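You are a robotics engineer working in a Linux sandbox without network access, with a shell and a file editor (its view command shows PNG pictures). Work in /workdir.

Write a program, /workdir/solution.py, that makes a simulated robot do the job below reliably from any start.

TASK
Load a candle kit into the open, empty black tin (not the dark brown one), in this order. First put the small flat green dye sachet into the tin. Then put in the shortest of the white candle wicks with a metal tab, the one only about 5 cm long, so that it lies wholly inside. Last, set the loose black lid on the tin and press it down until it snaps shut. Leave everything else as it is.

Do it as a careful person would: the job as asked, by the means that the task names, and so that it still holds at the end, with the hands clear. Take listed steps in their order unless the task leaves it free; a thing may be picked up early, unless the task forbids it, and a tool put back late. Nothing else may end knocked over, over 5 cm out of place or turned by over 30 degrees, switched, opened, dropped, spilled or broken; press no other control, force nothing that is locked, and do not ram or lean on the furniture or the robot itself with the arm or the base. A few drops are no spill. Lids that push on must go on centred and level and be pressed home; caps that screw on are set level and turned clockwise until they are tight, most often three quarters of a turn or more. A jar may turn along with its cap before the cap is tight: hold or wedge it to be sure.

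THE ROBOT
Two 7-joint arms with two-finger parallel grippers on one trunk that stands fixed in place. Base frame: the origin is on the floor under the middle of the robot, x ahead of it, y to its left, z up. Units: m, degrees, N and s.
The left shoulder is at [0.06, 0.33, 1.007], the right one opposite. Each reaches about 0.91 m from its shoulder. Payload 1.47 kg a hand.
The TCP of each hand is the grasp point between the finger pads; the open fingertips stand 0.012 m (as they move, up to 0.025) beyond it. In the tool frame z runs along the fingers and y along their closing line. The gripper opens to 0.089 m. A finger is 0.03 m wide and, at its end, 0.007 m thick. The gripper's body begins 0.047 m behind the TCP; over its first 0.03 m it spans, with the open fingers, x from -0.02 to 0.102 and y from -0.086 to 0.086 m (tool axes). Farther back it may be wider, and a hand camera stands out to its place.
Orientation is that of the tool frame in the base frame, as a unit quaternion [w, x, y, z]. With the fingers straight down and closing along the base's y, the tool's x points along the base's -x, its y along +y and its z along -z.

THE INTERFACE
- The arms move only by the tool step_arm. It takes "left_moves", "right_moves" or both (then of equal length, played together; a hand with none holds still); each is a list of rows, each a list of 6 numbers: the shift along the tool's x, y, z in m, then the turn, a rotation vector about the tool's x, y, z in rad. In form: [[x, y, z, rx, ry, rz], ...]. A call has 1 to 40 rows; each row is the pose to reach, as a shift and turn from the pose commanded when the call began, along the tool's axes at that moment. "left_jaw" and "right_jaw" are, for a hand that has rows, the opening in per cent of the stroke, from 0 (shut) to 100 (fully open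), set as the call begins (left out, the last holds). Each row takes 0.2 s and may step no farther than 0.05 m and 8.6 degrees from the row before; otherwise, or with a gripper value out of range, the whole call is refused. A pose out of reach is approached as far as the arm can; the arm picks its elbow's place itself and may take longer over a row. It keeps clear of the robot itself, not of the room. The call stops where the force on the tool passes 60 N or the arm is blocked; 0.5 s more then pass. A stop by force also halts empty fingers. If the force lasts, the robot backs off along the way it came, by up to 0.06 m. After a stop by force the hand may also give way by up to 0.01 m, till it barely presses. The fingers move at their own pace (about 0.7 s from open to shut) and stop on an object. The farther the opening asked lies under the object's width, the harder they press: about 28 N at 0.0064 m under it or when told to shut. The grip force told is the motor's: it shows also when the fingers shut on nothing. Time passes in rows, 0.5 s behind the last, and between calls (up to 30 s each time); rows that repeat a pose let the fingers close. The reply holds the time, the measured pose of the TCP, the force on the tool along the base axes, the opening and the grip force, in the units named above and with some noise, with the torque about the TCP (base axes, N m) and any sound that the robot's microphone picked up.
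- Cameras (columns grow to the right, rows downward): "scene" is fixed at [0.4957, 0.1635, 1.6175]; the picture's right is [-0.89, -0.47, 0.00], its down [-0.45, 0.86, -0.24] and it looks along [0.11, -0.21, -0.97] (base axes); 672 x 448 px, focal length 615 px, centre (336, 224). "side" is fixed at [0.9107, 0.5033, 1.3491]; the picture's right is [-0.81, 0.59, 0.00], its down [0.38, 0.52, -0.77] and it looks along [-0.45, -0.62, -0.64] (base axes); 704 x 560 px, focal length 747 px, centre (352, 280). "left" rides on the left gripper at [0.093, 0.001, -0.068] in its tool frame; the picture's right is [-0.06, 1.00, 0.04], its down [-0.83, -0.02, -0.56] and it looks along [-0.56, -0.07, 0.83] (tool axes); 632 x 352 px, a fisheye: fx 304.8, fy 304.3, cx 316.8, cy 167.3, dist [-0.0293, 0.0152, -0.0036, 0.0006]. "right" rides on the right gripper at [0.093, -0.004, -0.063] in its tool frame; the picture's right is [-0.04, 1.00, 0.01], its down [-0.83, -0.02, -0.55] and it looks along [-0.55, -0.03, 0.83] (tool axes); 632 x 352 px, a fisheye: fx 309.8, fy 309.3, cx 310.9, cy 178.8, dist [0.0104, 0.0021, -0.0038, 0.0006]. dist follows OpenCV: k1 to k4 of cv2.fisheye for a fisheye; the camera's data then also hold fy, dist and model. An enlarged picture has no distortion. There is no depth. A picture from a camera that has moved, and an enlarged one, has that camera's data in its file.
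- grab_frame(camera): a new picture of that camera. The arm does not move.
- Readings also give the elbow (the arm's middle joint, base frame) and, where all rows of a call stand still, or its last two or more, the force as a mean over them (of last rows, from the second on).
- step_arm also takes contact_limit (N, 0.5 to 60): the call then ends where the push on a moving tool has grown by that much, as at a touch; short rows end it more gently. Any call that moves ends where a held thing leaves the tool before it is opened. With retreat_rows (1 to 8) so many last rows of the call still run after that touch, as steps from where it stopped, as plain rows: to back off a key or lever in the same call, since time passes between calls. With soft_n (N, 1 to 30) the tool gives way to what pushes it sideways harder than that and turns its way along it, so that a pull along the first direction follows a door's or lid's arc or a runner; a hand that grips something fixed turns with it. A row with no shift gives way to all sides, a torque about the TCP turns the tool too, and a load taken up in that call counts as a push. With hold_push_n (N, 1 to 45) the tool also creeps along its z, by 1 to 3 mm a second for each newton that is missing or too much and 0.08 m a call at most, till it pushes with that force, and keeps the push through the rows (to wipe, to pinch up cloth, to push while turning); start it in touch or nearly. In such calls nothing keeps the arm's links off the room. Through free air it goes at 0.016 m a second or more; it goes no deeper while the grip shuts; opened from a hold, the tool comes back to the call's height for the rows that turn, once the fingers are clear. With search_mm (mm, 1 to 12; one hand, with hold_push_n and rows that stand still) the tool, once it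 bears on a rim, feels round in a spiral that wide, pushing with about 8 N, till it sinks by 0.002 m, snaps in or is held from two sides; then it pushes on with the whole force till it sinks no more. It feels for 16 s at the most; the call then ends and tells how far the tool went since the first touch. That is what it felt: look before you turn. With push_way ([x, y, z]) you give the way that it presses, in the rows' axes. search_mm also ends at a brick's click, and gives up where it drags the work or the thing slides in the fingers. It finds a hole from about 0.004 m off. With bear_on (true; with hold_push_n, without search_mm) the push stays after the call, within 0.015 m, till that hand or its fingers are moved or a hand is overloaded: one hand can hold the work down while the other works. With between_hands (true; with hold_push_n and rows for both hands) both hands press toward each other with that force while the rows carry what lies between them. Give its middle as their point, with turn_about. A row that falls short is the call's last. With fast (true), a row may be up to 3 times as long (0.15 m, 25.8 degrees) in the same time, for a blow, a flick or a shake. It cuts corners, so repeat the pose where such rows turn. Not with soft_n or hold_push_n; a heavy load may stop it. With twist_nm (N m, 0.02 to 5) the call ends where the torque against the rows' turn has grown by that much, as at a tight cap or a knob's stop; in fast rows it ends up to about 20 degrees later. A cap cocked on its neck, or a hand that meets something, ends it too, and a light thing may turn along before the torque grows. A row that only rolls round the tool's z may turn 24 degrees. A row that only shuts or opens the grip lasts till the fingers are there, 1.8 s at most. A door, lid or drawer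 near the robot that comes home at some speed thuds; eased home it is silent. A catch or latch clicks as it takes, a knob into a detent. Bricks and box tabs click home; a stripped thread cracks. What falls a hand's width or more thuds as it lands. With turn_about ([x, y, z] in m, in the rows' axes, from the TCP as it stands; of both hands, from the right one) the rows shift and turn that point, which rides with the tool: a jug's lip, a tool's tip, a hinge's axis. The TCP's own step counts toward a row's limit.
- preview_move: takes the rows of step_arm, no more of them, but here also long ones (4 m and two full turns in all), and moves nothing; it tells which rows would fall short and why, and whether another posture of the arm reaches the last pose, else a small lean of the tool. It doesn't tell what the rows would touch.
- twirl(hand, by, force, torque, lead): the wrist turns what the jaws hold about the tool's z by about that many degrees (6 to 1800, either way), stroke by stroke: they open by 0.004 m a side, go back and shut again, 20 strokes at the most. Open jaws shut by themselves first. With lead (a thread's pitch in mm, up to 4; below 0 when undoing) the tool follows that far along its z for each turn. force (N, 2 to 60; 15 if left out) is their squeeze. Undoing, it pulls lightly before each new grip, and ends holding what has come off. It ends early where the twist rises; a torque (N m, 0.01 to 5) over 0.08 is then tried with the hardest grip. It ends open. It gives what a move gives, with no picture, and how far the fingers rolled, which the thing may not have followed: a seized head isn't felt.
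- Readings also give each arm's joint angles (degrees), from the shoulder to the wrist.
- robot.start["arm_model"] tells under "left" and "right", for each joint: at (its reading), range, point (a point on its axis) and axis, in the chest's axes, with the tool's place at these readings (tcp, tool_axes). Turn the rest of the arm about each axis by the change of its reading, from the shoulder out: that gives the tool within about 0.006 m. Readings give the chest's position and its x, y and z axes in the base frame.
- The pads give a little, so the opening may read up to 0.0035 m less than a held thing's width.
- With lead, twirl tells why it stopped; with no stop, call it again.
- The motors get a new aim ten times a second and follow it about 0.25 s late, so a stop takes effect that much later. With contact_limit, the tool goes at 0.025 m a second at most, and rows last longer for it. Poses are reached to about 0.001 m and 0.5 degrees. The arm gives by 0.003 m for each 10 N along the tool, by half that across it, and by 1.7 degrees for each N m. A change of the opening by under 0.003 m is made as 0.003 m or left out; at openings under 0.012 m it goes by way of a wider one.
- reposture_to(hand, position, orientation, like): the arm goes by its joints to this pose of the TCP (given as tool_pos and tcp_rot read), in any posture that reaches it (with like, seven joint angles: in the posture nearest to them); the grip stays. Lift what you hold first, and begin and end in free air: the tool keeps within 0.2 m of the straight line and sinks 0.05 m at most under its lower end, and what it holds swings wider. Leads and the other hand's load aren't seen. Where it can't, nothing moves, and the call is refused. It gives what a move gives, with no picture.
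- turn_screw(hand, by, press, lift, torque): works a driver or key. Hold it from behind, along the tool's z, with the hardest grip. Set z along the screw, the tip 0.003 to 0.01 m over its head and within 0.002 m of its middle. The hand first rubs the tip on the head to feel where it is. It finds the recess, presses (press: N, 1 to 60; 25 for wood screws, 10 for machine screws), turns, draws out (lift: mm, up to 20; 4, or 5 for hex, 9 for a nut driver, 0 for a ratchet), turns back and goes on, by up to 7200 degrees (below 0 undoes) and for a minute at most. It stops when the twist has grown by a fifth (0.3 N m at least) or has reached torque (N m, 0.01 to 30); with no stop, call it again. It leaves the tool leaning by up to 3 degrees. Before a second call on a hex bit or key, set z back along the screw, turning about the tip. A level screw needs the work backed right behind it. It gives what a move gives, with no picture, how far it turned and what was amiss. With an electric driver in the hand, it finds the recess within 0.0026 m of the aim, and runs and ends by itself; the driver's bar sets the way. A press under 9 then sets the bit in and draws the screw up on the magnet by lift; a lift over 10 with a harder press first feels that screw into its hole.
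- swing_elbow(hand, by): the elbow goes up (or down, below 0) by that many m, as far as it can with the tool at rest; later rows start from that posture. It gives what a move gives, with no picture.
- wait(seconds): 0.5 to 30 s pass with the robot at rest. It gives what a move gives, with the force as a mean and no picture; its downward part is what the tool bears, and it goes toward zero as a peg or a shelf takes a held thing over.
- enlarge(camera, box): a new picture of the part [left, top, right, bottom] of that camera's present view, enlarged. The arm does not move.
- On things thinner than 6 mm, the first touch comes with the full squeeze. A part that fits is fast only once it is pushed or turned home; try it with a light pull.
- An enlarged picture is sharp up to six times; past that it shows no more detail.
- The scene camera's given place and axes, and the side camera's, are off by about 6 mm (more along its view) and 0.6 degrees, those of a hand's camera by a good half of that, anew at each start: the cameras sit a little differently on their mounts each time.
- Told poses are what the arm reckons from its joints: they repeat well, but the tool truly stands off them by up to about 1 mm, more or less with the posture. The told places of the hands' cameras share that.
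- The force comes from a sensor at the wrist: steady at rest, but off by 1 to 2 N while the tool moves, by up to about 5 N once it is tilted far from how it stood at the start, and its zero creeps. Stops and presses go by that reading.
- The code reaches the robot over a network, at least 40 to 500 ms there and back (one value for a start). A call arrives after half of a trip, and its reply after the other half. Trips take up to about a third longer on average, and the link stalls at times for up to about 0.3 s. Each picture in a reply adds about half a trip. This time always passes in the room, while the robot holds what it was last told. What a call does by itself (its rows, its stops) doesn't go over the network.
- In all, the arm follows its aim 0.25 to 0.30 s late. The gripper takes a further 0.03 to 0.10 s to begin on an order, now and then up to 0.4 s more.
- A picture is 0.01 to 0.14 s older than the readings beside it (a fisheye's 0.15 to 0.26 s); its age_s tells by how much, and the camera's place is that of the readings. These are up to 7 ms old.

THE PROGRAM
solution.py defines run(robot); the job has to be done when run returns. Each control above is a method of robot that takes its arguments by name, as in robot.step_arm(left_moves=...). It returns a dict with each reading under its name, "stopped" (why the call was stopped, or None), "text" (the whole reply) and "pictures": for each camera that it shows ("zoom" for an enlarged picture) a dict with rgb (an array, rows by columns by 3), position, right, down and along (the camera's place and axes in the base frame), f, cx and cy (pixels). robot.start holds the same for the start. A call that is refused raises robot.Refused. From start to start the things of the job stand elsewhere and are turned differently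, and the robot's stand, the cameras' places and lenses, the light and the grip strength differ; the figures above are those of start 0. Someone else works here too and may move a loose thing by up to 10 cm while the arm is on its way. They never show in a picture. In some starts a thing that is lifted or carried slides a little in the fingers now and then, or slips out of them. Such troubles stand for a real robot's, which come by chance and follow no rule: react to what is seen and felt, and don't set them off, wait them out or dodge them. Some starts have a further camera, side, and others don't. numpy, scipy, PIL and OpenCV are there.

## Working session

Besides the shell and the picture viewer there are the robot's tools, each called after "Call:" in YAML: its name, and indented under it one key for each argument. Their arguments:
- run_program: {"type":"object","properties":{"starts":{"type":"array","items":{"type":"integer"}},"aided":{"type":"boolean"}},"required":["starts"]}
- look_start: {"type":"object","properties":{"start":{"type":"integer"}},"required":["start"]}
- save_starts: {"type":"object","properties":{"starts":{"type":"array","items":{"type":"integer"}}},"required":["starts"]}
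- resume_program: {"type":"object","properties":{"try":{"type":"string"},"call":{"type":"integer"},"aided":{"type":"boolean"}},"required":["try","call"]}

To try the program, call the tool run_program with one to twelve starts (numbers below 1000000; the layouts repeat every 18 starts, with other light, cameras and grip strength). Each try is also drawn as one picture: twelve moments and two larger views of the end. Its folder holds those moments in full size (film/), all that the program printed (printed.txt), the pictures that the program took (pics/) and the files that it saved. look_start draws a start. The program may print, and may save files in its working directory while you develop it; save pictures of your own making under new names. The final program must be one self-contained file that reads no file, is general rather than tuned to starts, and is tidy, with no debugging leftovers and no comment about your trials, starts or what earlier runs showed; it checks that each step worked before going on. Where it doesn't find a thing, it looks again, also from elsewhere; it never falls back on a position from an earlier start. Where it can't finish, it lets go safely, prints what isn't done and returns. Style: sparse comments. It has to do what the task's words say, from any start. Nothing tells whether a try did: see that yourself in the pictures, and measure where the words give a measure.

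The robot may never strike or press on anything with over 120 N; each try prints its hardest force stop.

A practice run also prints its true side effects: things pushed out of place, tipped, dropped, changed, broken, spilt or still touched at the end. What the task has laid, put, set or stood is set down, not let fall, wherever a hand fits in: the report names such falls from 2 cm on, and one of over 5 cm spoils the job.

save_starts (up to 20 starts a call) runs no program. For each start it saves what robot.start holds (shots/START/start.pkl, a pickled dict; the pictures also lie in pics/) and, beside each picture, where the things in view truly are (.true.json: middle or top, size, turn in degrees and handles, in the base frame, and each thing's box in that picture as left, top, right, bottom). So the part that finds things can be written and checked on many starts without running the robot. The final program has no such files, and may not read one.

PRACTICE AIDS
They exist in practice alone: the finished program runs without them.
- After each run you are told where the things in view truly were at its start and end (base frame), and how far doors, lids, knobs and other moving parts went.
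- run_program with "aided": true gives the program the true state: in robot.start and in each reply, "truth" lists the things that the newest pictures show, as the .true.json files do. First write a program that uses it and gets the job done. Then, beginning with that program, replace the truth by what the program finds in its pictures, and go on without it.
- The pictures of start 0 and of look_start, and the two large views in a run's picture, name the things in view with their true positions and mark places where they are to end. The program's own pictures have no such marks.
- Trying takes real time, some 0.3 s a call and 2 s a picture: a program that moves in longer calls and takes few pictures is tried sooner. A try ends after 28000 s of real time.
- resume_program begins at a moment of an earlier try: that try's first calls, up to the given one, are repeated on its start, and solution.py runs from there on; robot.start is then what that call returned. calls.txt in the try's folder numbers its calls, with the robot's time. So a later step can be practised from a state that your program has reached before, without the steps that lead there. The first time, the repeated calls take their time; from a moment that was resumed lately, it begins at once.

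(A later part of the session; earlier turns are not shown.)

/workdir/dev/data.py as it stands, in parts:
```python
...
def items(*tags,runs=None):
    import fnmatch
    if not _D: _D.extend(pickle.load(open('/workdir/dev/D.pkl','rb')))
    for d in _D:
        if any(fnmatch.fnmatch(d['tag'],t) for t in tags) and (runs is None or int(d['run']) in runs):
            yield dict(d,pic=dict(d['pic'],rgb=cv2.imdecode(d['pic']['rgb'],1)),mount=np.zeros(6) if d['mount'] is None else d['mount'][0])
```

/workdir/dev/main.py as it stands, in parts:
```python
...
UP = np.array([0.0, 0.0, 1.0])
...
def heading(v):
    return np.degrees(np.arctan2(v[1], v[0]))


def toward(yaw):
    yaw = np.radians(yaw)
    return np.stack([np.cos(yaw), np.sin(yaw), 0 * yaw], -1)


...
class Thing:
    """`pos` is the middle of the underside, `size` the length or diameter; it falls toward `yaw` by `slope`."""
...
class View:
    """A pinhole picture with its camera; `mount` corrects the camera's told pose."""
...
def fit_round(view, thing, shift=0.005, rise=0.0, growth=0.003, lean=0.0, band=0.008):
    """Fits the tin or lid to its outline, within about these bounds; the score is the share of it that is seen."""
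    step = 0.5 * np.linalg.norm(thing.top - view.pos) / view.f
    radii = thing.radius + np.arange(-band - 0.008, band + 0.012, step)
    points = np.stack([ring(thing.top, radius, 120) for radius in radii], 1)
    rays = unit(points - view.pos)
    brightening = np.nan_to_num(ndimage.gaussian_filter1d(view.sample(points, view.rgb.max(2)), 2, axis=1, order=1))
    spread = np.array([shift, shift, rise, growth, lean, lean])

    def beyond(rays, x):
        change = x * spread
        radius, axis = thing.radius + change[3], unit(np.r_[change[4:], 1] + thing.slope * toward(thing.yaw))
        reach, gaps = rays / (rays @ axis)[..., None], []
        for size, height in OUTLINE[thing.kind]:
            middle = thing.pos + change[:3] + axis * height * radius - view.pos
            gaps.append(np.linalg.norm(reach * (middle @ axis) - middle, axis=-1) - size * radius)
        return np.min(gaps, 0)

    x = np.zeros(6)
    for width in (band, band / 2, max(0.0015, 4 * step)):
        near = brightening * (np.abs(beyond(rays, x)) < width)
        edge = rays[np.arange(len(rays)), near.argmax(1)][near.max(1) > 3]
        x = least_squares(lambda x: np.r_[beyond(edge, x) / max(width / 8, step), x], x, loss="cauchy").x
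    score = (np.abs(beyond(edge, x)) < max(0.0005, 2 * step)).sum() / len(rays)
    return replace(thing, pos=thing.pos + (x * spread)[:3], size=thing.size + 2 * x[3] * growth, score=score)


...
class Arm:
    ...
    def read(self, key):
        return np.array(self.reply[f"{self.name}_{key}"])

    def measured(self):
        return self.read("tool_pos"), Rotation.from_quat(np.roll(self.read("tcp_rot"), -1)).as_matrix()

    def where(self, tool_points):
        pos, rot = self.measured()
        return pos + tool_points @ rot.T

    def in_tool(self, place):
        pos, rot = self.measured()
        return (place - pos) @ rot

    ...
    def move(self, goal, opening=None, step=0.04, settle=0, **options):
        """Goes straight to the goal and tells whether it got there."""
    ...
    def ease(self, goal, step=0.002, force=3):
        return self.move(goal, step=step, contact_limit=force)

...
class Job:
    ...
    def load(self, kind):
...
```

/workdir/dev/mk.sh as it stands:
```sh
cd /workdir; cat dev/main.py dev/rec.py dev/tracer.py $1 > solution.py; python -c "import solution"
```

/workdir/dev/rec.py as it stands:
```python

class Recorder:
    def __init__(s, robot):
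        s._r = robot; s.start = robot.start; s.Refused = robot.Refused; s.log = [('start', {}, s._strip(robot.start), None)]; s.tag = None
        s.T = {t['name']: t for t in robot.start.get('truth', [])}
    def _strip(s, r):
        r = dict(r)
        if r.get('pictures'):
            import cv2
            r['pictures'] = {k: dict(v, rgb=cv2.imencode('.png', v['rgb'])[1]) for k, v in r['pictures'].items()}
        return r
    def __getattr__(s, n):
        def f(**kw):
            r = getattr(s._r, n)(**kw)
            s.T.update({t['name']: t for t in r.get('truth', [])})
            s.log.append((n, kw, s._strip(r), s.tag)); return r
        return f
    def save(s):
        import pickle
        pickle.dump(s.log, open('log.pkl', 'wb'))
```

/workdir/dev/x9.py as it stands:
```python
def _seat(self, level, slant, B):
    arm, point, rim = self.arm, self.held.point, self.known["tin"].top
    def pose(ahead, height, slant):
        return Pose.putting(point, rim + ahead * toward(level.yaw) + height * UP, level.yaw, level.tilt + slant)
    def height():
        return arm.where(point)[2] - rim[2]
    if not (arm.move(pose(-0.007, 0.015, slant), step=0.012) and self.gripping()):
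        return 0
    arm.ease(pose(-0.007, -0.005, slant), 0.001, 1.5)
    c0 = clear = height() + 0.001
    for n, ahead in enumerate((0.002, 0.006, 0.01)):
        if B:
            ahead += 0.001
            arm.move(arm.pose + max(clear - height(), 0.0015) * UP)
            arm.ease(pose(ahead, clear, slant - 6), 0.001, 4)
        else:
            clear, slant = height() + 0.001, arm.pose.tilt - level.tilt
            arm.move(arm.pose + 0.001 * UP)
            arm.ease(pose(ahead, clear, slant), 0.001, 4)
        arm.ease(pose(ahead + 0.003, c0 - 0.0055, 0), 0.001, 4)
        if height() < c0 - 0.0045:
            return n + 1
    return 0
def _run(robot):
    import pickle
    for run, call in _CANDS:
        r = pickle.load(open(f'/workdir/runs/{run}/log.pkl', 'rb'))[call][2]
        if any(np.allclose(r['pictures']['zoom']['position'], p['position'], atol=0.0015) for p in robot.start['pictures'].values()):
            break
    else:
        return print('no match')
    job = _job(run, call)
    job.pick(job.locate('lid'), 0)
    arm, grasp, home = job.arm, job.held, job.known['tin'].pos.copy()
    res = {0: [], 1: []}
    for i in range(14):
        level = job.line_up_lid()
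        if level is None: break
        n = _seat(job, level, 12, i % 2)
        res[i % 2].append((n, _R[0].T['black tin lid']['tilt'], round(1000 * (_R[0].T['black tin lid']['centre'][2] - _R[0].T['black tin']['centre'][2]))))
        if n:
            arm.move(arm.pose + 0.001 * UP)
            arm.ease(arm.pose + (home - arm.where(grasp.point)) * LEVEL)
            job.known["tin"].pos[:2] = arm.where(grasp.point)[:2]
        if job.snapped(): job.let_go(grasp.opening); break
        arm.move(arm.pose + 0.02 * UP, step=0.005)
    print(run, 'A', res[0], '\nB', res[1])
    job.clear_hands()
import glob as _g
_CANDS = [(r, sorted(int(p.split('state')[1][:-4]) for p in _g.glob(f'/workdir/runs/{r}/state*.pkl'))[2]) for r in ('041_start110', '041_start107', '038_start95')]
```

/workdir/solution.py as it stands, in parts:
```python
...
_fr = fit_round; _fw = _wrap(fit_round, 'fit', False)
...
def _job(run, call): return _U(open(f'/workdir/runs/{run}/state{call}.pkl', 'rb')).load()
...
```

```bash
cd /workdir && awk '$1>=61 && $1<=70' runs/049_start116/trace.txt | cut -c1-200; awk '$1>=80 && $1<=84' runs/049_start116/trace.txt | cut -c1-200;  awk '$1>=92 && $1<=109' runs/049_start116/trace.txt | grep -E ' \. |=fit' | cut -c1-200; ls runs/049_start123/*.pkl
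```

```text
 61   . l <[0.6308 0.1528 0.8848] y-6 t25> e[-0.1  0.2 -0.5] F[-0.1 -0.6 -0.7] w44.3/0.1  
 62   . l <[0.6729 0.1487 0.8032] y-6 t25> e[-0.2 -0.1  0. ] F[ 0.  -0.5 -0.6] w44.3/0.1  
 63   . l <[0.6729 0.1487 0.7802] y-6 t25> e[ 0.2  0.7 13.5] F[ 0.  -0.5 -0.5] w44.3/0.1  STOP ): the force on the tool changed by as muc
 63   set_table  0.7658033451493904
 63  =reach_for  -> True
 63  pinch  <G <[0.6729 0.1487 0.7943] y-6 t25> o44 c0.0> 0
 64   . l <[0.6729 0.1487 0.7917] y-6 t25> e[ 0.9 -0.2  2.1] F[0.4 0.1 2.1] w44.3/0.1  
 65   . l <[0.6729 0.1487 0.7917] y-6 t25> e[-0.3 -2.   3.3] F[-1.4 -1.   4.2] w11.5/5.8  
 65  =pinch  -> True
 66  . l <[0.6729 0.1487 0.8023] y-6 t25> e[-0.8 -1.1 -0.3] F[ 0.  -0.6 -0.9] w11.5/6.2  
 66 =pick  -> True
 66 place_sachet 
 66  carry_over_tin  <[ 0.6178 -0.0154  0.8556] y-32 t25>
 67   . l <[0.6729 0.1487 0.8556] y-6 t25> e[  0.   -1.4 -32.7] F[-0.1 -0.4 -1. ] w14.9/0.4  STOP : the held thing left the tool; the comman
 67  =carry_over_tin  -> False
 67 =place_sachet  -> False
 67 put_back 
 68  . l <[0.6729 0.1487 0.8493] y-6 t25> e[-0.3 -0.2 -0.2] F[-0.1 -0.6 -1. ] w14.9/0.4  
 69  . l <[0.6729 0.1487 0.7953] y-6 t25> e[-0.4 -0.3  0.1] F[-0.2 -0.5 -0.8] w14.9/0.1  
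 70  . l <[0.6729 0.1487 0.7953] y-6 t25> e[-0.3 -0.2  0.1] F[-0.3 -0.5 -0.9] w45.0/0.0  
 80   . l <[0.6728 0.1486 0.7803] y-5 t25> e[-0.   0.1 13.2] F[-0.2 -0.6 -0.3] w44.3/0.0  STOP ): the force on the tool changed by as muc
 80   set_table  0.7655950538309156
 80  =reach_for  -> True
 80  pinch  <G <[0.6728 0.1486 0.7941] y-5 t25> o44 c0.0> 1
 81   . l <[0.6728 0.1486 0.791 ] y-5 t25> e[ 0.4 -0.1  2.5] F[-1.4  0.   3.6] w44.3/0.4  
 82   . l <[0.6728 0.1486 0.791 ] y-5 t25> e[ 0.5 -0.6  3.8] F[ 0.1 -0.9  4.7] w11.5/5.3  
 82  =pinch  -> True
 83  . l <[0.6728 0.1486 0.8021] y-5 t25> e[-0.6 -0.   0.2] F[ 0.  -0.6 -0.8] w11.5/5.8  
 83 =pick  -> True
 83 place_sachet 
 83  carry_over_tin  <[ 0.6178 -0.0154  0.8554] y-32 t25>
 84   . l <[0.6728 0.1486 0.8554] y-5 t25> e[0.1 0.1 0.1] F[-0.2 -0.6 -0.7] w11.5/5.3  
 92    =fit  <tin [ 0.616  -0.015   0.7656] d65.0 s1.00 y0> -> <tin [ 0.6172 -0.0149  0.7656] d68.1 s1.00 y0>
 93  . l <[0.5049 0.0524 0.9897] y-32 t28> e[0.3 0.4 0.3] F[-0.2 -0.3 -0.4] w88.7/0.1  
 96   . l <[0.5189 0.2592 0.891 ] y-9 t28> e[-0.6  0.2 -0.1] F[ 0.  -0.5 -0.6] w88.7/0.1  
 98    . l <[0.5161 0.3392 0.891 ] y-9 t28> e[-0.7 -0.6  0.5] F[-0.3 -0.4 -0.7] w88.7/0.0  
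100   . l <[0.5779 0.2576 0.89  ] y-64 t0> e[ 0.   0.2 -0.3] F[-0.1 -0.2  0.1] w23.9/0.0  
101   . l <[0.5779 0.2576 0.799 ] y-64 t0> e[ 0.   0.1 -0.5] F[-0.4 -0.2  0.2] w23.9/0.0  
102   . l <[0.5779 0.2576 0.776 ] y-64 t0> e[ 0.4 -0.3 15.2] F[-0.4 -0.1  0.5] w23.9/0.0  STOP ): the force on the tool changed by as muc
103   . l <[0.5779 0.2576 0.7917] y-64 t0> e[-0.7 -0.1 -0.6] F[-0.4 -0.2  0.2] w23.9/0.2  
104   . l <[0.5779 0.2576 0.7917] y-64 t0> e[-0.7  0.5 -0.6] F[-0.3 -0.2  0.2] w5.6/27.0  
105  . l <[0.5779 0.2576 0.7988] y-64 t0> e[0.2 0.5 0.4] F[-0.5 -0.2  0.1] w5.6/26.6  
106   . l <[0.5779 0.2576 0.8479] y-64 t0> e[-0.8  0.4 -0.4] F[-0.1 -0.5 -0.1] w2.5/24.0  
107   . l <[ 0.6121 -0.0118  0.8479] y-32 t14> e[-0.5  0.6  0.1] F[-0.6 -0.2 -0.2] w2.5/23.5  
108   =fit  <tin [ 0.6172 -0.0149  0.7664] d68.1 s1.00 y0> 0.005 0.001 0.0003 -> <tin [ 0.6149 -0.0179  0.7666] d68.2 s0.07 y0>
109  . l <[0.5779 0.2576 0.8458] y-64 t0> e[-0.4  0.5 -0.2] F[-0.4 -0.3  0.2] w2.5/24.0  
runs/049_start123/log.pkl
runs/049_start123/state114.pkl
runs/049_start123/state25.pkl
runs/049_start123/state44.pkl
runs/049_start123/state68.pkl
```

```bash
cd /workdir && python3 - <<'E'
s=open('dev/x9.py').read()
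a=s.index("        if B:"); b=s.index("        arm.ease(pose(ahead + 0.003, c0")
s=s[:a]+'''        ahead += 0.001
        arm.move(arm.pose + max(clear - height(), 0.0015) * UP)
        if B:
            arm.ease(pose(ahead - 0.002, clear, arm.pose.tilt - level.tilt), 0.001, 4)
        arm.ease(pose(ahead, clear, slant - 6), 0.001, 4)
'''+s[b:]
s=s.replace("('041_start110', '041_start107', '038_start95')","('041_start113', '049_start123')").replace("'A', res[0], '\\nB'","'B', res[0], '\\nC'").replace("range(14)","range(20)")
open('dev/x10.py','w').write(s)
E
sh dev/mk.sh dev/x10.py
```

```text
(no output)
```

Call:
resume_program:
  try: "041_start113"
  call: 92
  aided: true

```text
start 113: the program ran to its end; ended at 620 s after 257 calls; force stops 0; side effects: none; picture: runs/050_start113/film.png
truly, at the start (base frame, m): green dye sachet middle [0.622, 0.064, 0.678], turned -63.0 degrees; black tin middle [0.583, -0.041, 0.693], turned 41.0 degrees; very short tabbed candle wick middle [0.646, 0.109, 0.68], turned 81.0 degrees; dark blue rag middle [0.68, -0.267, 0.683], its own corners [[0.598, -0.21, 0.679], [0.641, -0.196, 0.68], [0.767, -0.272, 0.679], [0.745, -0.229, 0.679]], 55% lying open; scale power key middle [0.671, 0.247, 0.697], slid to -0.0 (shut 0.0, open 0.001); scale tare key middle [0.676, 0.229, 0.697], slid to -0.0 (shut 0.0, open 0.001); scale unit key middle [0.682, 0.212, 0.697], slid to -0.0 (shut 0.0, open 0.001); black tin lid middle [0.774, -0.163, 0.682], turned -90.0 degrees
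truly, at the end (base frame, m): green dye sachet middle [0.579, -0.036, 0.681], turned -78.0 degrees; black tin middle [0.582, -0.039, 0.693], turned 52.0 degrees; very short tabbed candle wick middle [0.577, -0.033, 0.684], turned -160.0 degrees; dark blue rag middle [0.68, -0.267, 0.683], its own corners [[0.598, -0.21, 0.679], [0.641, -0.196, 0.68], [0.767, -0.272, 0.679], [0.745, -0.229, 0.679]], 55% lying open
truly, parts that move: scale power key slides from 0 (shut) to 1 (open) mm: -0 at the start, -0 to -0 on the way, -0 at the end; scale tare key slides from 0 (shut) to 1 (open) mm: -0 at the start, -0 to -0 on the way, -0 at the end; scale unit key slides from 0 (shut) to 1 (open) mm: -0 at the start, -0 to -0 on the way, -0 at the end; thermometer power key slides from 0 (shut) to 1 (open) mm: -0 at the start, -0 to -0 on the way, -0 at the end; thermometer unit key slides from 0 (shut) to 1 (open) mm: -0 at the start, -0 to -0 on the way, -0 at the end
041_start113 B [(2, 0, 15), (1, 0, 16), (1, 0, 17), (1, 0, 16), (1, 1, 16), (1, 1, 16), (1, 1, 16), (1, 1, 16), (1, 2, 16), (1, 2, 16)] 
C [(1, 0, 16), (1, 0, 16), (1, 0, 15), (1, 1, 16), (1, 1, 16), (1, 1, 17), (1, 1, 17), (1, 1, 16), (1, 1, 16), (1, 2, 17)]
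calls 258 picks 1 lineups 20 presses 0 tucks 0 drags 0
```

Call:
resume_program:
  try: "049_start123"
  call: 68
  aided: true

```text
start 123: the program ran to its end; ended at 687 s after 343 calls; force stops 0; side effects: none; picture: runs/051_start123/film.png
truly, at the start (base frame, m): green dye sachet middle [0.672, 0.014, 0.772], turned -169.0 degrees; black tin middle [0.635, -0.168, 0.79], turned 13.0 degrees; very short tabbed candle wick middle [0.544, -0.155, 0.775], turned -14.0 degrees; dark blue rag middle [0.636, -0.305, 0.778], its own corners [[0.544, -0.239, 0.774], [0.594, -0.223, 0.775], [0.737, -0.313, 0.774], [0.712, -0.263, 0.774]], 55% lying open; scale unit key middle [0.658, 0.218, 0.794], slid to -0.0 (shut 0.0, open 0.001); black tin lid middle [0.748, -0.181, 0.777], turned -100.0 degrees; scale tare key middle [0.658, 0.239, 0.794], slid to -0.0 (shut 0.0, open 0.001); white paper serviette middle [0.706, 0.125, 0.773], its own corners [[0.635, 0.16, 0.771], [0.644, 0.167, 0.772], [0.775, 0.165, 0.772], [0.766, 0.171, 0.772]], 53% lying open; scale power key middle [0.659, 0.26, 0.794], slid to -0.0 (shut 0.0, open 0.001)
truly, at the end (base frame, m): green dye sachet middle [0.644, -0.167, 0.776], turned -173.0 degrees; black tin middle [0.65, -0.167, 0.79], turned 11.0 degrees; very short tabbed candle wick middle [0.65, -0.17, 0.779], turned 12.0 degrees; dark blue rag middle [0.636, -0.305, 0.778], its own corners [[0.544, -0.239, 0.774], [0.594, -0.223, 0.775], [0.737, -0.313, 0.774], [0.712, -0.263, 0.774]], 55% lying open
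truly, parts that move: scale unit key slides from 0 (shut) to 1 (open) mm: -0 at the start, -0 to -0 on the way, -0 at the end; scale tare key slides from 0 (shut) to 1 (open) mm: -0 at the start, -0 to -0 on the way, -0 at the end; scale power key slides from 0 (shut) to 1 (open) mm: -0 at the start, -0 to -0 on the way, -0 at the end; lighter button slides from 0 (shut) to 4 (open) mm: -0 at the start, -0 to -0 on the way, -0 at the end; thermometer unit key slides from 0 (shut) to 1 (open) mm: -0 at the start, -0 to -0 on the way, -0 at the end
049_start123 B [(1, 4, 19), (0, 4, 25), (0, 8, 23), (0, 9, 26), (0, 7, 26), (0, 8, 25), (0, 9, 25), (2, 12, 20), (2, 15, 22), (0, 7, 27)] 
C [(1, 4, 19), (0, 5, 24), (0, 6, 24), (1, 13, 22), (1, 13, 21), (1, 15, 22), (0, 12, 23), (0, 9, 28), (1, 15, 22), (0, 11, 23)]
calls 344 picks 1 lineups 20 presses 0 tucks 0 drags 0
```

```bash
cd /workdir && python3 - <<'E'
import pickle, numpy as np
L=pickle.load(open('runs/051_start123/log.pkl','rb'))
T={}
from scipy.spatial.transform import Rotation as R
for i,(n,kw,r,tag) in enumerate(L[:95]):
    T.update({t['name']:t for t in r.get('truth',[])})
    if n!='step_arm' or i<8: continue
    l,t=T.get('black tin lid'),T.get('black tin')
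    rot=R.from_quat(np.roll(r['right_tcp_rot'],-1)).as_matrix()
    tilt=np.degrees(np.arcsin(rot[2,0]))
    d=(np.array(l['centre'])-t['centre'])*1000
    it=((np.array(l['centre'])-r['right_tool_pos'])@rot*1000).round(0)
    print(i,f"t{tilt:.0f} lt{l['tilt']} tt{t['tilt']} d{d.round(0)} intool{it} F{r['right_force']} w{r['right_gripper_width']*1000:.1f}/{r['right_grip_force']}", 'STOP' if r['stopped'] else '')
E
```

```text
8 t28 lt0 tt0 d[114. -13. -13.] intool[-10.   1.  15.] F[-0.2, 0.2, -0.7] w85.8/0.1 
10 t28 lt0 tt0 d[114. -13. -13.] intool[-11.   1.  15.] F[-0.2, -0.1, -0.4] w70.7/24.1 
11 t28 lt0 tt0 d[114. -13.  -6.] intool[-11.   1.  15.] F[-0.2, 0.0, -0.8] w70.7/24.9 
12 t28 lt0 tt0 d[114. -12.  53.] intool[-10.   0.  15.] F[-0.4, -0.2, -1.0] w70.7/24.2 
13 t28 lt4 tt0 d[-81.  -1.  51.] intool[-11.   0.  17.] F[-0.4, -0.6, -1.0] w70.0/22.3 
14 t28 lt4 tt0 d[-81.  -1.  31.] intool[-10.   0.  17.] F[-0.2, -0.2, -0.5] w70.0/22.9 
17 t40 lt8 tt0 d[-8. -1. 41.] intool[-10.   1.  17.] F[-0.4, -0.4, -0.6] w70.0/22.9 
18 t40 lt8 tt0 d[-9.  0. 24.] intool[-11.   0.  17.] F[0.0, -0.5, 0.1] w70.0/22.5 STOP
19 t40 lt8 tt0 d[-9.  0. 25.] intool[-10.   1.  17.] F[-0.3, -0.8, -0.3] w70.0/22.3 
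20 t34 lt2 tt0 d[ 0.  0. 25.] intool[-11.   0.  17.] F[-0.1, -0.1, -0.8] w70.0/22.4 
21 t28 lt4 tt0 d[ 0.  0. 19.] intool[-11.   1.  17.] F[0.1, -0.2, -0.5] w70.0/22.3 
22 t28 lt4 tt0 d[ 0.  0. 20.] intool[-11.   1.  17.] F[-0.3, -0.4, -0.4] w70.0/22.6 
23 t28 lt4 tt0 d[ 0.  0. 20.] intool[-11.   1.  17.] F[0.2, -0.4, -0.6] w70.0/22.9 
24 t28 lt4 tt0 d[ 0.  0. 41.] intool[-11.   0.  17.] F[-0.3, -0.8, -0.6] w70.0/22.7 
25 t28 lt4 tt0 d[ 0. -1. 53.] intool[-11.   1.  17.] F[-0.2, -0.4, -0.6] w70.0/23.1 
26 t28 lt4 tt0 d[-81.  -2.  54.] intool[-11.   0.  17.] F[-0.3, -0.3, -0.5] w70.0/22.4 
27 t28 lt4 tt0 d[-81.  -2.  33.] intool[-11.   0.  17.] F[-0.1, -0.5, -0.8] w70.0/22.2 
30 t40 lt8 tt0 d[-8. -1. 40.] intool[-11.   1.  17.] F[-0.8, -0.2, -0.9] w70.0/22.8 
31 t40 lt8 tt0 d[-8.  0. 24.] intool[-10.   1.  16.] F[0.1, -0.7, -0.5] w70.0/22.5 STOP
32 t40 lt8 tt0 d[-8.  0. 25.] intool[-11.   0.  17.] F[-0.1, -0.6, -1.1] w70.0/22.5 
33 t40 lt8 tt0 d[-1.  0. 25.] intool[-10.   1.  17.] F[-0.7, -0.6, -0.6] w70.0/22.5 
34 t34 lt2 tt0 d[ 0.  0. 25.] intool[-10.   1.  17.] F[-0.1, -0.3, -0.6] w70.0/23.4 
35 t28 lt4 tt0 d[ 0.  0. 19.] intool[-11.   1.  17.] F[-0.2, -0.7, -0.9] w70.0/23.0 
36 t28 lt4 tt0 d[ 0.  0. 21.] intool[-10.   1.  16.] F[-0.5, -0.6, -0.9] w70.0/22.5 
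37 t28 lt4 tt0 d[ 0.  0. 20.] intool[-11.   1.  17.] F[-0.2, -0.6, -1.0] w70.0/22.7 
38 t28 lt4 tt0 d[ 0.  0. 41.] intool[-11.   1.  17.] F[-0.1, -0.5, -0.7] w70.0/22.4 
39 t28 lt4 tt0 d[ 0.  0. 53.] intool[-11.   1.  17.] F[-0.4, -0.5, -1.0] w70.0/22.3 
40 t28 lt7 tt0 d[-82.  -2.  53.] intool[-12.   1.  17.] F[-0.4, -0.3, -0.7] w70.0/23.1 
41 t28 lt7 tt0 d[-82.  -2.  34.] intool[-11.   1.  16.] F[-0.3, -0.6, -0.4] w70.0/22.5 
44 t40 lt5 tt0 d[-8. -1. 40.] intool[-11.   1.  17.] F[-0.3, -0.8, -0.9] w70.0/22.7 
45 t40 lt5 tt0 d[-8. -1. 25.] intool[-11.   1.  17.] F[-0.3, -0.4, -0.4] w70.0/23.0 STOP
46 t40 lt5 tt0 d[-9. -1. 26.] intool[-11.   1.  16.] F[-0.5, -0.5, -0.7] w70.0/23.0 
47 t34 lt1 tt0 d[ 2.  0. 25.] intool[-11.   1.  17.] F[-0.1, -0.4, -0.8] w70.0/22.5 
48 t30 lt6 tt0 d[ 4.  0. 24.] intool[-11.   1.  16.] F[0.2, -0.1, 1.6] w70.0/22.6 STOP
49 t29 lt6 tt0 d[ 5.  0. 25.] intool[-11.   1.  17.] F[0.1, -0.2, -0.3] w70.0/23.0 
50 t33 lt2 tt0 d[ 6.  0. 25.] intool[-11.   0.  17.] F[-0.2, -0.5, -1.0] w70.0/22.9 
51 t30 lt5 tt0 d[ 7.  0. 24.] intool[-11.   1.  17.] F[-0.5, -0.4, 0.5] w70.0/22.1 STOP
52 t30 lt5 tt0 d[ 7.  0. 24.] intool[-11.   1.  17.] F[-0.5, -0.1, 0.2] w70.0/22.7 
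53 t34 lt1 tt0 d[10.  0. 25.] intool[-12.   1.  16.] F[-0.4, -0.4, -0.5] w70.0/22.6 
54 t31 lt4 tt1 d[11.  0. 25.] intool[-11.   1.  16.] F[-0.5, -1.1, 2.2] w70.0/23.3 STOP
55 t31 lt5 tt0 d[11. -1. 44.] intool[-11.   0.  17.] F[-0.5, -0.6, -1.0] w70.0/23.0 
56 t31 lt5 tt0 d[11. -1. 52.] intool[-11.   1.  17.] F[-0.3, -0.6, -1.0] w70.0/22.2 
57 t28 lt8 tt0 d[-81.  -2.  53.] intool[-11.   1.  17.] F[-0.3, -0.2, -0.7] w70.0/22.9 
58 t28 lt8 tt0 d[-81.  -2.  33.] intool[-11.   1.  17.] F[-0.4, -0.3, -0.9] w70.0/22.8 
61 t40 lt4 tt0 d[-8. -1. 39.] intool[-10.   1.  17.] F[-0.2, 0.1, -0.8] w70.0/23.0 
62 t39 lt4 tt0 d[-8.  0. 25.] intool[-11.   1.  17.] F[-0.2, -0.5, -0.3] w70.0/22.7 STOP
63 t39 lt4 tt0 d[-9.  0. 26.] intool[-11.   0.  16.] F[-0.2, -0.4, -1.2] w70.0/22.7 
64 t40 lt4 tt0 d[ 0. -1. 25.] intool[-11.   1.  17.] F[-0.3, -0.7, -0.7] w70.0/22.7 
65 t34 lt1 tt0 d[ 1.  0. 25.] intool[-11.   0.  17.] F[-0.1, -0.6, -1.2] w70.0/22.7 
66 t30 lt5 tt0 d[ 3.  0. 24.] intool[-11.   1.  17.] F[-0.2, -0.9, 1.5] w70.0/22.7 STOP
67 t30 lt6 tt0 d[ 3.  0. 24.] intool[-11.   1.  17.] F[-0.1, -0.3, -1.2] w70.0/21.9 
68 t30 lt6 tt0 d[ 3.  0. 25.] intool[-11.   1.  16.] F[-0.1, -0.2, -1.1] w70.0/22.6 
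69 t34 lt2 tt0 d[ 5. -1. 25.] intool[-11.   1.  17.] F[0.0, -0.8, -1.2] w70.0/23.3 
70 t31 lt5 tt0 d[ 5.  0. 24.] intool[-12.   1.  17.] F[-0.7, -0.6, 0.1] w70.0/22.7 STOP
71 t31 lt5 tt0 d[ 5.  0. 24.] intool[-12.   0.  17.] F[-0.3, -0.6, -0.4] w70.0/23.1 
72 t31 lt5 tt0 d[ 6.  0. 24.] intool[-12.   0.  17.] F[-0.5, -0.4, -0.6] w70.0/23.0 
73 t34 lt2 tt0 d[ 7.  1. 25.] intool[-12.   1.  17.] F[-0.3, -0.5, -0.9] w70.0/22.5 
74 t30 lt5 tt0 d[ 8.  1. 24.] intool[-11.   1.  17.] F[-0.5, -0.1, 2.4] w70.0/22.7 STOP
75 t30 lt5 tt0 d[ 7.  2. 43.] intool[-12.   0.  17.] F[-0.1, -0.2, -1.0] w70.0/22.4 
76 t30 lt5 tt0 d[ 7.  2. 52.] intool[-11.   1.  17.] F[0.1, 0.0, -1.0] w70.0/23.1 
77 t28 lt10 tt0 d[-85.   1.  53.] intool[-11.   1.  17.] F[-0.3, -0.6, -1.4] w70.0/22.5 
78 t28 lt10 tt0 d[-86.   1.  32.] intool[-12.   0.  17.] F[-0.1, -0.5, -1.2] w70.0/22.9 
81 t40 lt2 tt0 d[-8.  0. 40.] intool[-11.   0.  17.] F[-0.5, -0.1, -1.0] w70.0/22.9 
82 t40 lt2 tt0 d[-9.  1. 25.] intool[-11.   0.  17.] F[-0.2, -0.5, -0.5] w70.0/22.9 STOP
83 t40 lt2 tt0 d[-10.   0.  26.] intool[-11.   1.  17.] F[-0.3, -0.3, -0.8] w70.0/23.0 
84 t34 lt3 tt3 d[ 0.  1. 26.] intool[-11.   0.  16.] F[-0.1, 0.0, 1.0] w70.0/22.8 
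85 t32 lt5 tt4 d[ 1.  0. 26.] intool[-11.   1.  16.] F[0.0, -0.2, 2.1] w70.0/22.6 STOP
86 t32 lt6 tt1 d[ 0.  0. 28.] intool[-11.   1.  17.] F[0.1, -0.3, 1.8] w70.0/22.7 
87 t33 lt4 tt3 d[ 0.  1. 26.] intool[-12.   1.  17.] F[0.0, -0.2, 2.1] w70.0/22.4 STOP
88 t32 lt6 tt5 d[ 1.  1. 26.] intool[-11.   1.  16.] F[-0.2, -0.6, 0.7] w70.0/23.1 STOP
89 t32 lt6 tt0 d[ 0.  0. 28.] intool[-11.   1.  17.] F[-0.3, -0.4, -0.8] w70.0/22.6 
90 t34 lt3 tt0 d[ 5.  0. 26.] intool[-11.   1.  16.] F[-0.1, -0.5, -1.2] w70.0/22.4 
91 t29 lt8 tt0 d[ 6.  0. 23.] intool[-12.   1.  17.] F[-0.4, -0.6, 0.1] w70.0/23.3 STOP
92 t29 lt8 tt0 d[ 5.  1. 43.] intool[-12.   1.  16.] F[-0.4, -0.5, -1.0] w70.0/22.6 
93 t29 lt9 tt0 d[ 5.  1. 52.] intool[-12.   1.  16.] F[-0.5, -0.4, -0.9] w70.0/22.4 
94 t28 lt10 tt0 d[-85.  20.  53.] intool[-12.   1.  17.] F[-0.2, -0.4, -0.5] w70.0/23.1 
```

```bash
cd /workdir && python3 - <<'E'
s=open('dev/main.py').read()
old='''    return replace(thing, pos=thing.pos + (x * spread)[:3], size=thing.size + 2 * x[3] * growth, score=score)
'''
new='''    fall = thing.slope * toward(thing.yaw)[:2] + lean * x[4:]
    return Thing(thing.kind, thing.pos + (x * spread)[:3], thing.size + 2 * x[3] * growth, score,
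                 heading(fall), slope=np.linalg.norm(fall))
'''
assert old in s
open('dev/main.py','w').write(s.replace(old,new))
E
sh dev/mk.sh
cat > dev/droop.py <<'E'
import sys, pickle, re, glob; sys.path.insert(0,'/workdir')
import numpy as np, cv2, solution as S
from solution import *
S._R[:] = [None]
def cases(run, src, call):
    job = S._job(src, call)
    L = pickle.load(open(f'/workdir/runs/{run}/log.pkl','rb'))
    tr = open(f'/workdir/runs/{run}/trace.txt').read()
    m = re.search(r'(\d+)\s+=fit  <lid.*?0.002 0 0.001 -> <lid \[(.*?)\] d([\d.]+)', tr)
    c0, p0, size = int(m[1]), np.array(m[2].split(), float), float(m[3])/1000
    name = 'left' if 'left_moves' in L[c0+1][1] else 'right'
    arm = [a for a in job.arms if a.name == name][0]
    if arm.mount is None: return
    arm.reply = L[c0-1][2]; point = arm.in_tool(p0)
    prev = None
    for m in re.finditer(r'(\d+)\s+=fit  <lid.*?0.003 0.0005 0 0.02', tr):
        c = int(m[1]); arm.reply = L[c-2][2]
        pic = L[c][2]['pictures']['zoom']; pic = dict(pic, rgb=cv2.imdecode(pic['rgb'], -1))
        T = lambda i: [t for t in L[i][2]['truth'] if t['name']=='black tin lid'][0]
        t0 = T(c)['tilt']
        try: t1 = T(c+1)['tilt']
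        except Exception: continue
        droop = t0 if abs(abs(12-t0)-t1) < abs(12+t0-t1) else -t0
        yield View(pic, arm.mount), Thing('lid', arm.where(point), size, 1), heading(arm.measured()[1][:,0]), droop, T(c)
C = {r: list(cases(r, s, c)) for r, s, c in (('051_start123','049_start123',68), ('044_start113','041_start113',92), ('045_start113','041_start113',92), ('046_start110','041_start110',96), ('047_start107','041_start107',112), ('048_start95','038_start95',104))}
if __name__ == '__main__':
  for args in ((0.003,0.002,0,0.1),(0.003,0.001,0,0.15)):
    print(args)
    for r, cs in C.items():
        out=[]
        for v, lid, yaw, droop, t in cs:
            f = S._fr(v, lid, *args)
            d = np.degrees(f.slope) * np.array([np.cos(np.radians(f.yaw-yaw)), np.sin(np.radians(f.yaw-yaw))])
            out.append(f'{droop}:{d[0]:.1f}/{d[1]:.0f}({f.score:.1f})')
        print(r, ' '.join(out))
E
python3 dev/droop.py
```

```text
Traceback (most recent call last):
  File "/workdir/dev/droop.py", line 25, in <module>
    C = {r: list(cases(r, s, c)) for r, s, c in (('051_start123','049_start123',68), ('044_start113','041_start113',92), ('045_start113','041_start113',92), ('046_start110','041_start110',96), ('047_start107','041_start107',112), ('048_start95','038_start95',104))}
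            ~~~~^^^^^^^^^^^^^^^^
  File "/workdir/dev/droop.py", line 20, in cases
    t0 = T(c)['tilt']
         ~^^^
  File "/workdir/dev/droop.py", line 19, in <lambda>
    T = lambda i: [t for t in L[i][2]['truth'] if t['name']=='black tin lid'][0]
                  ~~~~~~~~~~~~~~~~~~~~~~~~~~~~~~~~~~~~~~~~~~~~~~~~~~~~~~~~~~~^^^
IndexError: list index out of range
```

```bash
cd /workdir && sed -i "s/t0 = T(c)\['tilt'\]/t0 = T(c-2)['tilt']/; s/droop, T(c)$/droop, T(c-2)/" dev/droop.py && python3 dev/droop.py
```

```text
Traceback (most recent call last):
  File "/workdir/dev/droop.py", line 25, in <module>
    C = {r: list(cases(r, s, c)) for r, s, c in (('051_start123','049_start123',68), ('044_start113','041_start113',92), ('045_start113','041_start113',92), ('046_start110','041_start110',96), ('047_start107','041_start107',112), ('048_start95','038_start95',104))}
            ~~~~^^^^^^^^^^^^^^^^
  File "/workdir/dev/droop.py", line 20, in cases
    t0 = T(c-2)['tilt']
         ~^^^^^
  File "/workdir/dev/droop.py", line 19, in <lambda>
    T = lambda i: [t for t in L[i][2]['truth'] if t['name']=='black tin lid'][0]
                  ~~~~~~~~~~~~~~~~~~~~~~~~~~~~~~~~~~~~~~~~~~~~~~~~~~~~~~~~~~~^^^
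IndexError: list index out of range
```

```bash
cd /workdir && python3 - <<'E'
s=open('dev/droop.py').read()
s=s.replace("""        t0 = T(c-2)['tilt']
        try: t1 = T(c+1)['tilt']
        except Exception: continue
        droop = t0 if abs(abs(12-t0)-t1) < abs(12+t0-t1) else -t0
""","""        def tl(i):
            try: return T(i)['tilt']
            except Exception: return None
        t0, t1 = tl(c-2), tl(c+1)
        if t1 is None: continue
        droop = 12 - t1 if t0 is None else t0 if abs(abs(12-t0)-t1) < abs(12+t0-t1) else -t0
""").replace("droop, T(c-2)\n","droop, None\n")
open('dev/droop.py','w').write(s)
E
python3 dev/droop.py
```

```text
(0.003, 0.002, 0, 0.1)
051_start123 4:3.7/1(0.8) 4:3.8/1(0.8) 7:6.4/1(0.8) 8:6.7/2(0.8) 10:9.1/3(0.8) 10:6.9/2(0.8) 14:16.9/0(0.9) 13:16.1/0(0.9) 13:6.9/-2(0.8) 10:9.9/4(0.8) 13:8.1/-3(0.8) 15:16.6/0(0.8) 15:16.8/1(0.8) 12:7.2/2(0.9) 12:11.4/5(0.8) 15:16.5/1(0.8) 13:6.5/3(0.8) 15:16.8/1(0.8) 15:16.6/0(0.8) 11:14.6/0(0.8)
044_start113 0:0.3/1(0.9) -1:-0.3/1(0.9) -1:-0.4/0(0.9) -1:-0.7/1(0.9) 0:0.0/1(0.9) -1:-0.9/0(0.9) -3:-2.3/0(0.9) -4:-2.9/0(0.9) -3:-2.7/-0(0.9) -4:-3.4/0(0.9)
045_start113 0:0.2/1(0.9) 0:-0.1/1(0.9) 0:0.4/1(0.9) 1:0.9/1(0.9) 1:0.8/1(0.9) 3:2.1/2(0.9) 2:2.1/2(0.9) 2:2.2/1(0.9) 2:2.1/2(0.9) 2:2.2/2(0.9)
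046_start110 0:0.0/0(0.8) 0:0.4/-0(0.8) 0:0.3/-0(0.8) 0:0.2/-0(0.8) 0:0.1/-0(0.8) 0:0.3/-0(0.8) 0:0.3/-0(0.8) 0:0.2/-0(0.8) 0:0.5/-0(0.8) 0:0.2/-0(0.8) 0:0.2/0(0.8) 0:-0.1/-0(0.8) 0:0.1/0(0.8) 0:0.1/-0(0.8)
047_start107 -2:-1.5/-1(0.9) -2:-1.5/-1(0.9) -1:-1.3/-1(0.9) -1:-1.4/-0(0.9) -2:-1.4/-1(0.9) -1:-1.3/-0(0.9) -1:-1.0/-1(0.9) -2:-1.2/-1(0.9) -1:-1.3/-1(0.9) -2:-1.4/-1(0.9) -2:-1.6/-1(0.9) -1:0.2/-1(0.9) 1:0.4/-1(0.9) 2:2.1/-1(0.9)
048_start95 0:0.3/0(0.9) 0:0.1/-0(0.9) 0:0.5/-0(0.9) 0:0.4/-0(0.9) 0:0.1/-0(0.9) 0:0.5/-0(0.9) 0:0.6/0(0.9) 0:0.3/-0(0.9) 0:-0.1/-0(0.9) 0:0.2/-1(0.9) 0:0.4/0(0.9) 0:0.3/0(0.9) 0:0.2/-0(0.9) 0:0.5/-0(0.9)
(0.003, 0.001, 0, 0.15)
051_start123 4:3.7/1(0.8) 4:3.8/1(0.8) 7:6.5/-0(0.8) 8:6.8/2(0.8) 10:9.1/3(0.8) 10:6.9/2(0.8) 14:16.9/0(0.9) 13:16.1/0(0.9) 13:6.6/-1(0.8) 10:9.9/4(0.8) 13:8.6/-4(0.8) 15:5.3/1(0.7) 15:16.8/1(0.8) 12:7.2/2(0.9) 12:11.4/5(0.8) 15:16.5/1(0.8) 13:6.4/3(0.8) 15:16.8/1(0.8) 15:16.6/1(0.8) 11:14.6/0(0.8)
044_start113 0:0.3/1(0.9) -1:-0.3/1(0.9) -1:-0.4/-0(0.9) -1:-0.7/1(0.9) 0:0.0/1(0.9) -1:-0.9/0(0.9) -3:-2.3/0(0.9) -4:-2.9/0(0.9) -3:-2.7/-0(0.9) -4:-3.4/0(0.9)
045_start113 0:0.2/1(0.9) 0:-0.1/1(0.9) 0:0.4/1(0.9) 1:0.9/1(0.9) 1:0.8/1(0.9) 3:2.2/2(0.9) 2:2.1/2(0.9) 2:2.2/1(0.9) 2:2.1/2(0.9) 2:2.2/2(0.9)
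046_start110 0:0.0/0(0.8) 0:0.4/-0(0.8) 0:0.3/-0(0.8) 0:0.2/-0(0.8) 0:0.1/-0(0.8) 0:0.2/-0(0.8) 0:0.3/-0(0.8) 0:0.2/-0(0.8) 0:0.5/-0(0.8) 0:0.2/-0(0.8) 0:0.2/0(0.8) 0:-0.1/-0(0.8) 0:0.2/0(0.8) 0:0.1/-0(0.8)
047_start107 -2:-1.5/-1(0.9) -2:-1.5/-1(0.9) -1:-1.3/-1(0.9) -1:-1.4/-0(0.9) -2:-1.4/-1(0.9) -1:-1.3/-0(0.9) -1:-1.0/-1(0.9) -2:-1.2/-1(0.9) -1:-1.3/-1(0.9) -2:-1.4/-1(0.9) -2:-1.6/-1(0.9) -1:0.2/-1(0.9) 1:0.4/-1(0.9) 2:2.1/-1(0.9)
048_start95 0:0.3/0(0.9) 0:0.1/-0(0.9) 0:0.5/-0(0.9) 0:0.4/-0(0.9) 0:0.1/-0(0.9) 0:0.5/-0(0.9) 0:0.6/0(0.9) 0:0.3/-0(0.9) 0:-0.1/-0(0.9) 0:0.2/-1(0.9) 0:0.4/0(0.9) 0:0.3/0(0.9) 0:0.2/-0(0.9) 0:0.5/-0(0.9)
```

```bash
cd /workdir && cat > dev/droop2.py <<'E'
import sys, pickle, re, glob, os; sys.path.insert(0,'/workdir')
import numpy as np, cv2, solution as S
from solution import *
from multiprocessing import Pool
S._R[:] = [None]
def one(d):
    run = os.path.basename(d)
    st = sorted(int(p.split('state')[1][:-4]) for p in glob.glob(d+'/state*.pkl'))
    if len(st) < 4: return ''
    try: job = S._job(run, st[-1])
    except Exception as e: return run + ' nojob'
    L = pickle.load(open(d+'/log.pkl','rb')); tr = open(d+'/trace.txt').read(); out = []
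    for m in re.finditer(r'(\d+)\s+=fit  <lid \[(.*?)\] d([\d.]+).*?0.003 0.0005 0 0.02', tr):
        c = int(m[1]); name = L[c][1]['camera']
        arm = [a for a in job.arms if a.name == name][0]; arm.reply = L[c-2][2]
        pic = L[c][2]['pictures']['zoom']; v = View(dict(pic, rgb=cv2.imdecode(pic['rgb'], -1)), arm.mount)
        lid = Thing('lid', np.array(m[2].split(), float), float(m[3])/1000, 1); yaw = heading(arm.measured()[1][:,0])
        o = S._fr(v, lid, 0.003, 0.0005, 0, 0.02); f = S._fr(v, lid, 0.003, 0.001, 0, 0.1)
        dd = np.degrees(f.slope) * toward(f.yaw - yaw)
        sh = lambda t: ((t.pos - lid.pos) @ np.array([toward(yaw), toward(yaw+90), UP]).T * 1000).round(1)
        out.append(f'{run[9:]} droop {dd[0]:.1f}/{dd[1]:.1f} s{f.score:.2f} {sh(f)} old {sh(o)}')
    return '\n'.join(out)
if __name__ == '__main__':
    with Pool(4) as p:
        print('\n'.join(x for x in p.map(one, sorted(sum((glob.glob(f'/workdir/runs/{n}_*') for n in ('031','038','041','049')), []))) if x))
E
python3 dev/droop2.py
```

```text
103 droop -0.2/-0.3 s0.87 [0.4 0.1 0. ] old [0.4 0.1 0. ]
121 droop -0.0/-0.5 s0.62 [0.4 0.1 0.8] old [0.4 0.1 0.7]
80 droop -0.8/-2.2 s0.69 [-0.   0.5  0.3] old [-0.   0.5  0.2]
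81 droop -0.3/0.5 s0.85 [ 0.2 -0.3 -0.5] old [ 0.2 -0.3 -0.5]
82 droop -0.8/-0.4 s0.86 [ 0.6 -0.1  0.4] old [ 0.6 -0.1  0.4]
83 droop 0.5/-1.0 s0.67 [ 0.2 -0.3  0. ] old [ 0.2 -0.3 -0. ]
86 droop 0.4/0.5 s0.81 [-1.5  0.6 -0.3] old [-1.5  0.6 -0.2]
87 droop 0.1/0.3 s0.81 [ 0.  -0.1  0.3] old [ 0.  -0.1  0.3]
88 droop -0.4/-0.4 s0.85 [-1.   1.2  0.9] old [-1.   1.2  0.9]
89 droop -0.5/-0.7 s0.88 [ 0.4 -1.5  0.9] old [ 0.4 -1.5  0.8]
90 droop -0.1/0.8 s0.83 [-0.1 -0.  -0. ] old [-0.1 -0.  -0. ]
100 droop -1.0/0.2 s0.86 [0.1 0.2 0.3] old [0.1 0.2 0.2]
101 droop -0.3/-0.2 s0.86 [ 0.5 -0.1  0.1] old [ 0.5 -0.1  0.1]
102 droop 0.2/-0.2 s0.87 [-0.7 -0.4 -0. ] old [-0.7 -0.4 -0. ]
91 droop 1.3/0.1 s0.87 [-0.2  0.3 -1.6] old [-0.2  0.3 -1.6]
92 droop -0.0/-0.4 s0.83 [-1.1 -0.6  0.3] old [-1.1 -0.6  0.3]
93 droop 0.5/0.1 s0.60 [-0.3  0.3 -0.3] old [-0.3  0.3 -0.3]
95 droop -0.4/-0.2 s0.92 [ 0.   0.  -0.2] old [ 0.   0.  -0.2]
95 droop 0.3/0.5 s0.93 [0.2 0.1 0.4] old [0.2 0.1 0.4]
96 droop -0.2/1.8 s0.88 [0.2 0.2 0.5] old [0.2 0.1 0.5]
97 droop -0.6/-3.3 s0.88 [0.1 0.3 0.4] old [0.1 0.3 0.4]
98 droop -0.3/-1.7 s0.88 [0.2 0.  0.3] old [0.2 0.  0.2]
99 droop -0.0/4.2 s0.78 [ 0.4  0.6 -0.6] old [ 0.3  0.6 -0.6]
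104 droop 4.4/-0.0 s0.62 [ 0.1  0.8 -0.8] old [ 0.1  0.8 -0.8]
105 droop 0.1/0.4 s0.77 [ 0.1 -0.5  0.1] old [ 0.1 -0.5  0.1]
106 droop -0.1/0.1 s0.68 [-0.1  0.1 -0.1] old [-0.1  0.1 -0.1]
107 droop -3.8/-0.2 s0.87 [-0.3  0.5  0.6] old [-0.3  0.5  0.6]
108 droop -0.0/-0.4 s0.89 [-0.6  0.   0.4] old [-0.6  0.   0.4]
109 droop 4.2/3.1 s0.88 [-0.  -0.  -3.8] old [-0.  -0.  -3.8]
110 droop 0.1/0.2 s0.77 [0.2 0.4 0.1] old [0.2 0.4 0.1]
111 droop -0.9/0.4 s0.82 [0.4 0.9 0.6] old [0.4 0.9 0.6]
112 droop -3.7/0.1 s0.81 [-2.9  0.2  2.8] old [-2.9  0.2  2.8]
113 droop -0.1/0.8 s0.93 [ 0.  -0.5  0. ] old [ 0.  -0.6  0. ]
113 droop 0.4/0.4 s0.92 [-0.2  0.2  0.5] old [-0.2  0.2  0.5]
113 droop 0.6/0.4 s0.89 [-1.6 -0.2  0.2] old [-1.6 -0.2  0.2]
114 droop 0.1/0.9 s0.85 [-0.7 -0.3 -0. ] old [-0.7 -0.3 -0. ]
115 droop -0.0/-1.4 s0.88 [ 0.1  0.1 -0.1] old [ 0.1  0.1 -0.1]
116 droop -0.2/-0.9 s0.86 [-0.   1.1  0.1] old [-0.   1.1  0.1]
117 droop -0.5/0.9 s0.62 [0.  0.8 0.1] old [0.  0.8 0. ]
118 droop -0.2/0.0 s0.84 [-0.3 -0.3 -0.1] old [-0.3 -0.3 -0.1]
119 droop -0.3/-0.5 s0.76 [ 0.2  0.  -0. ] old [ 0.2  0.  -0.1]
120 droop -0.0/-0.2 s0.86 [0.4 0.  0.5] old [0.4 0.  0.4]
122 droop -0.4/0.6 s0.76 [-0.2 -0.2 -0.9] old [-0.2 -0.2 -1. ]
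123 droop 5.4/-1.0 s0.90 [ 0.2  0.2 -5.2] old [ 0.1  0.3 -5.2]
123 droop 1.4/-0.3 s0.86 [1.1 0.2 0.1] old [1.1 0.2 0.1]
124 droop -0.2/-0.0 s0.88 [-0.5  0.5  0. ] old [-0.5  0.5  0. ]
125 droop -0.4/-0.3 s0.89 [0.1 0.2 0.4] old [0.1 0.2 0.4]
126 droop 0.3/0.6 s0.87 [-0.1 -0.4 -0.1] old [-0.1 -0.4 -0.1]
127 droop -0.5/0.3 s0.85 [0.2 0.5 0.1] old [0.2 0.5 0.1]
131 droop 0.2/-0.2 s0.82 [ 0.1 -0.9  0.1] old [ 0.1 -0.9  0.1]
```

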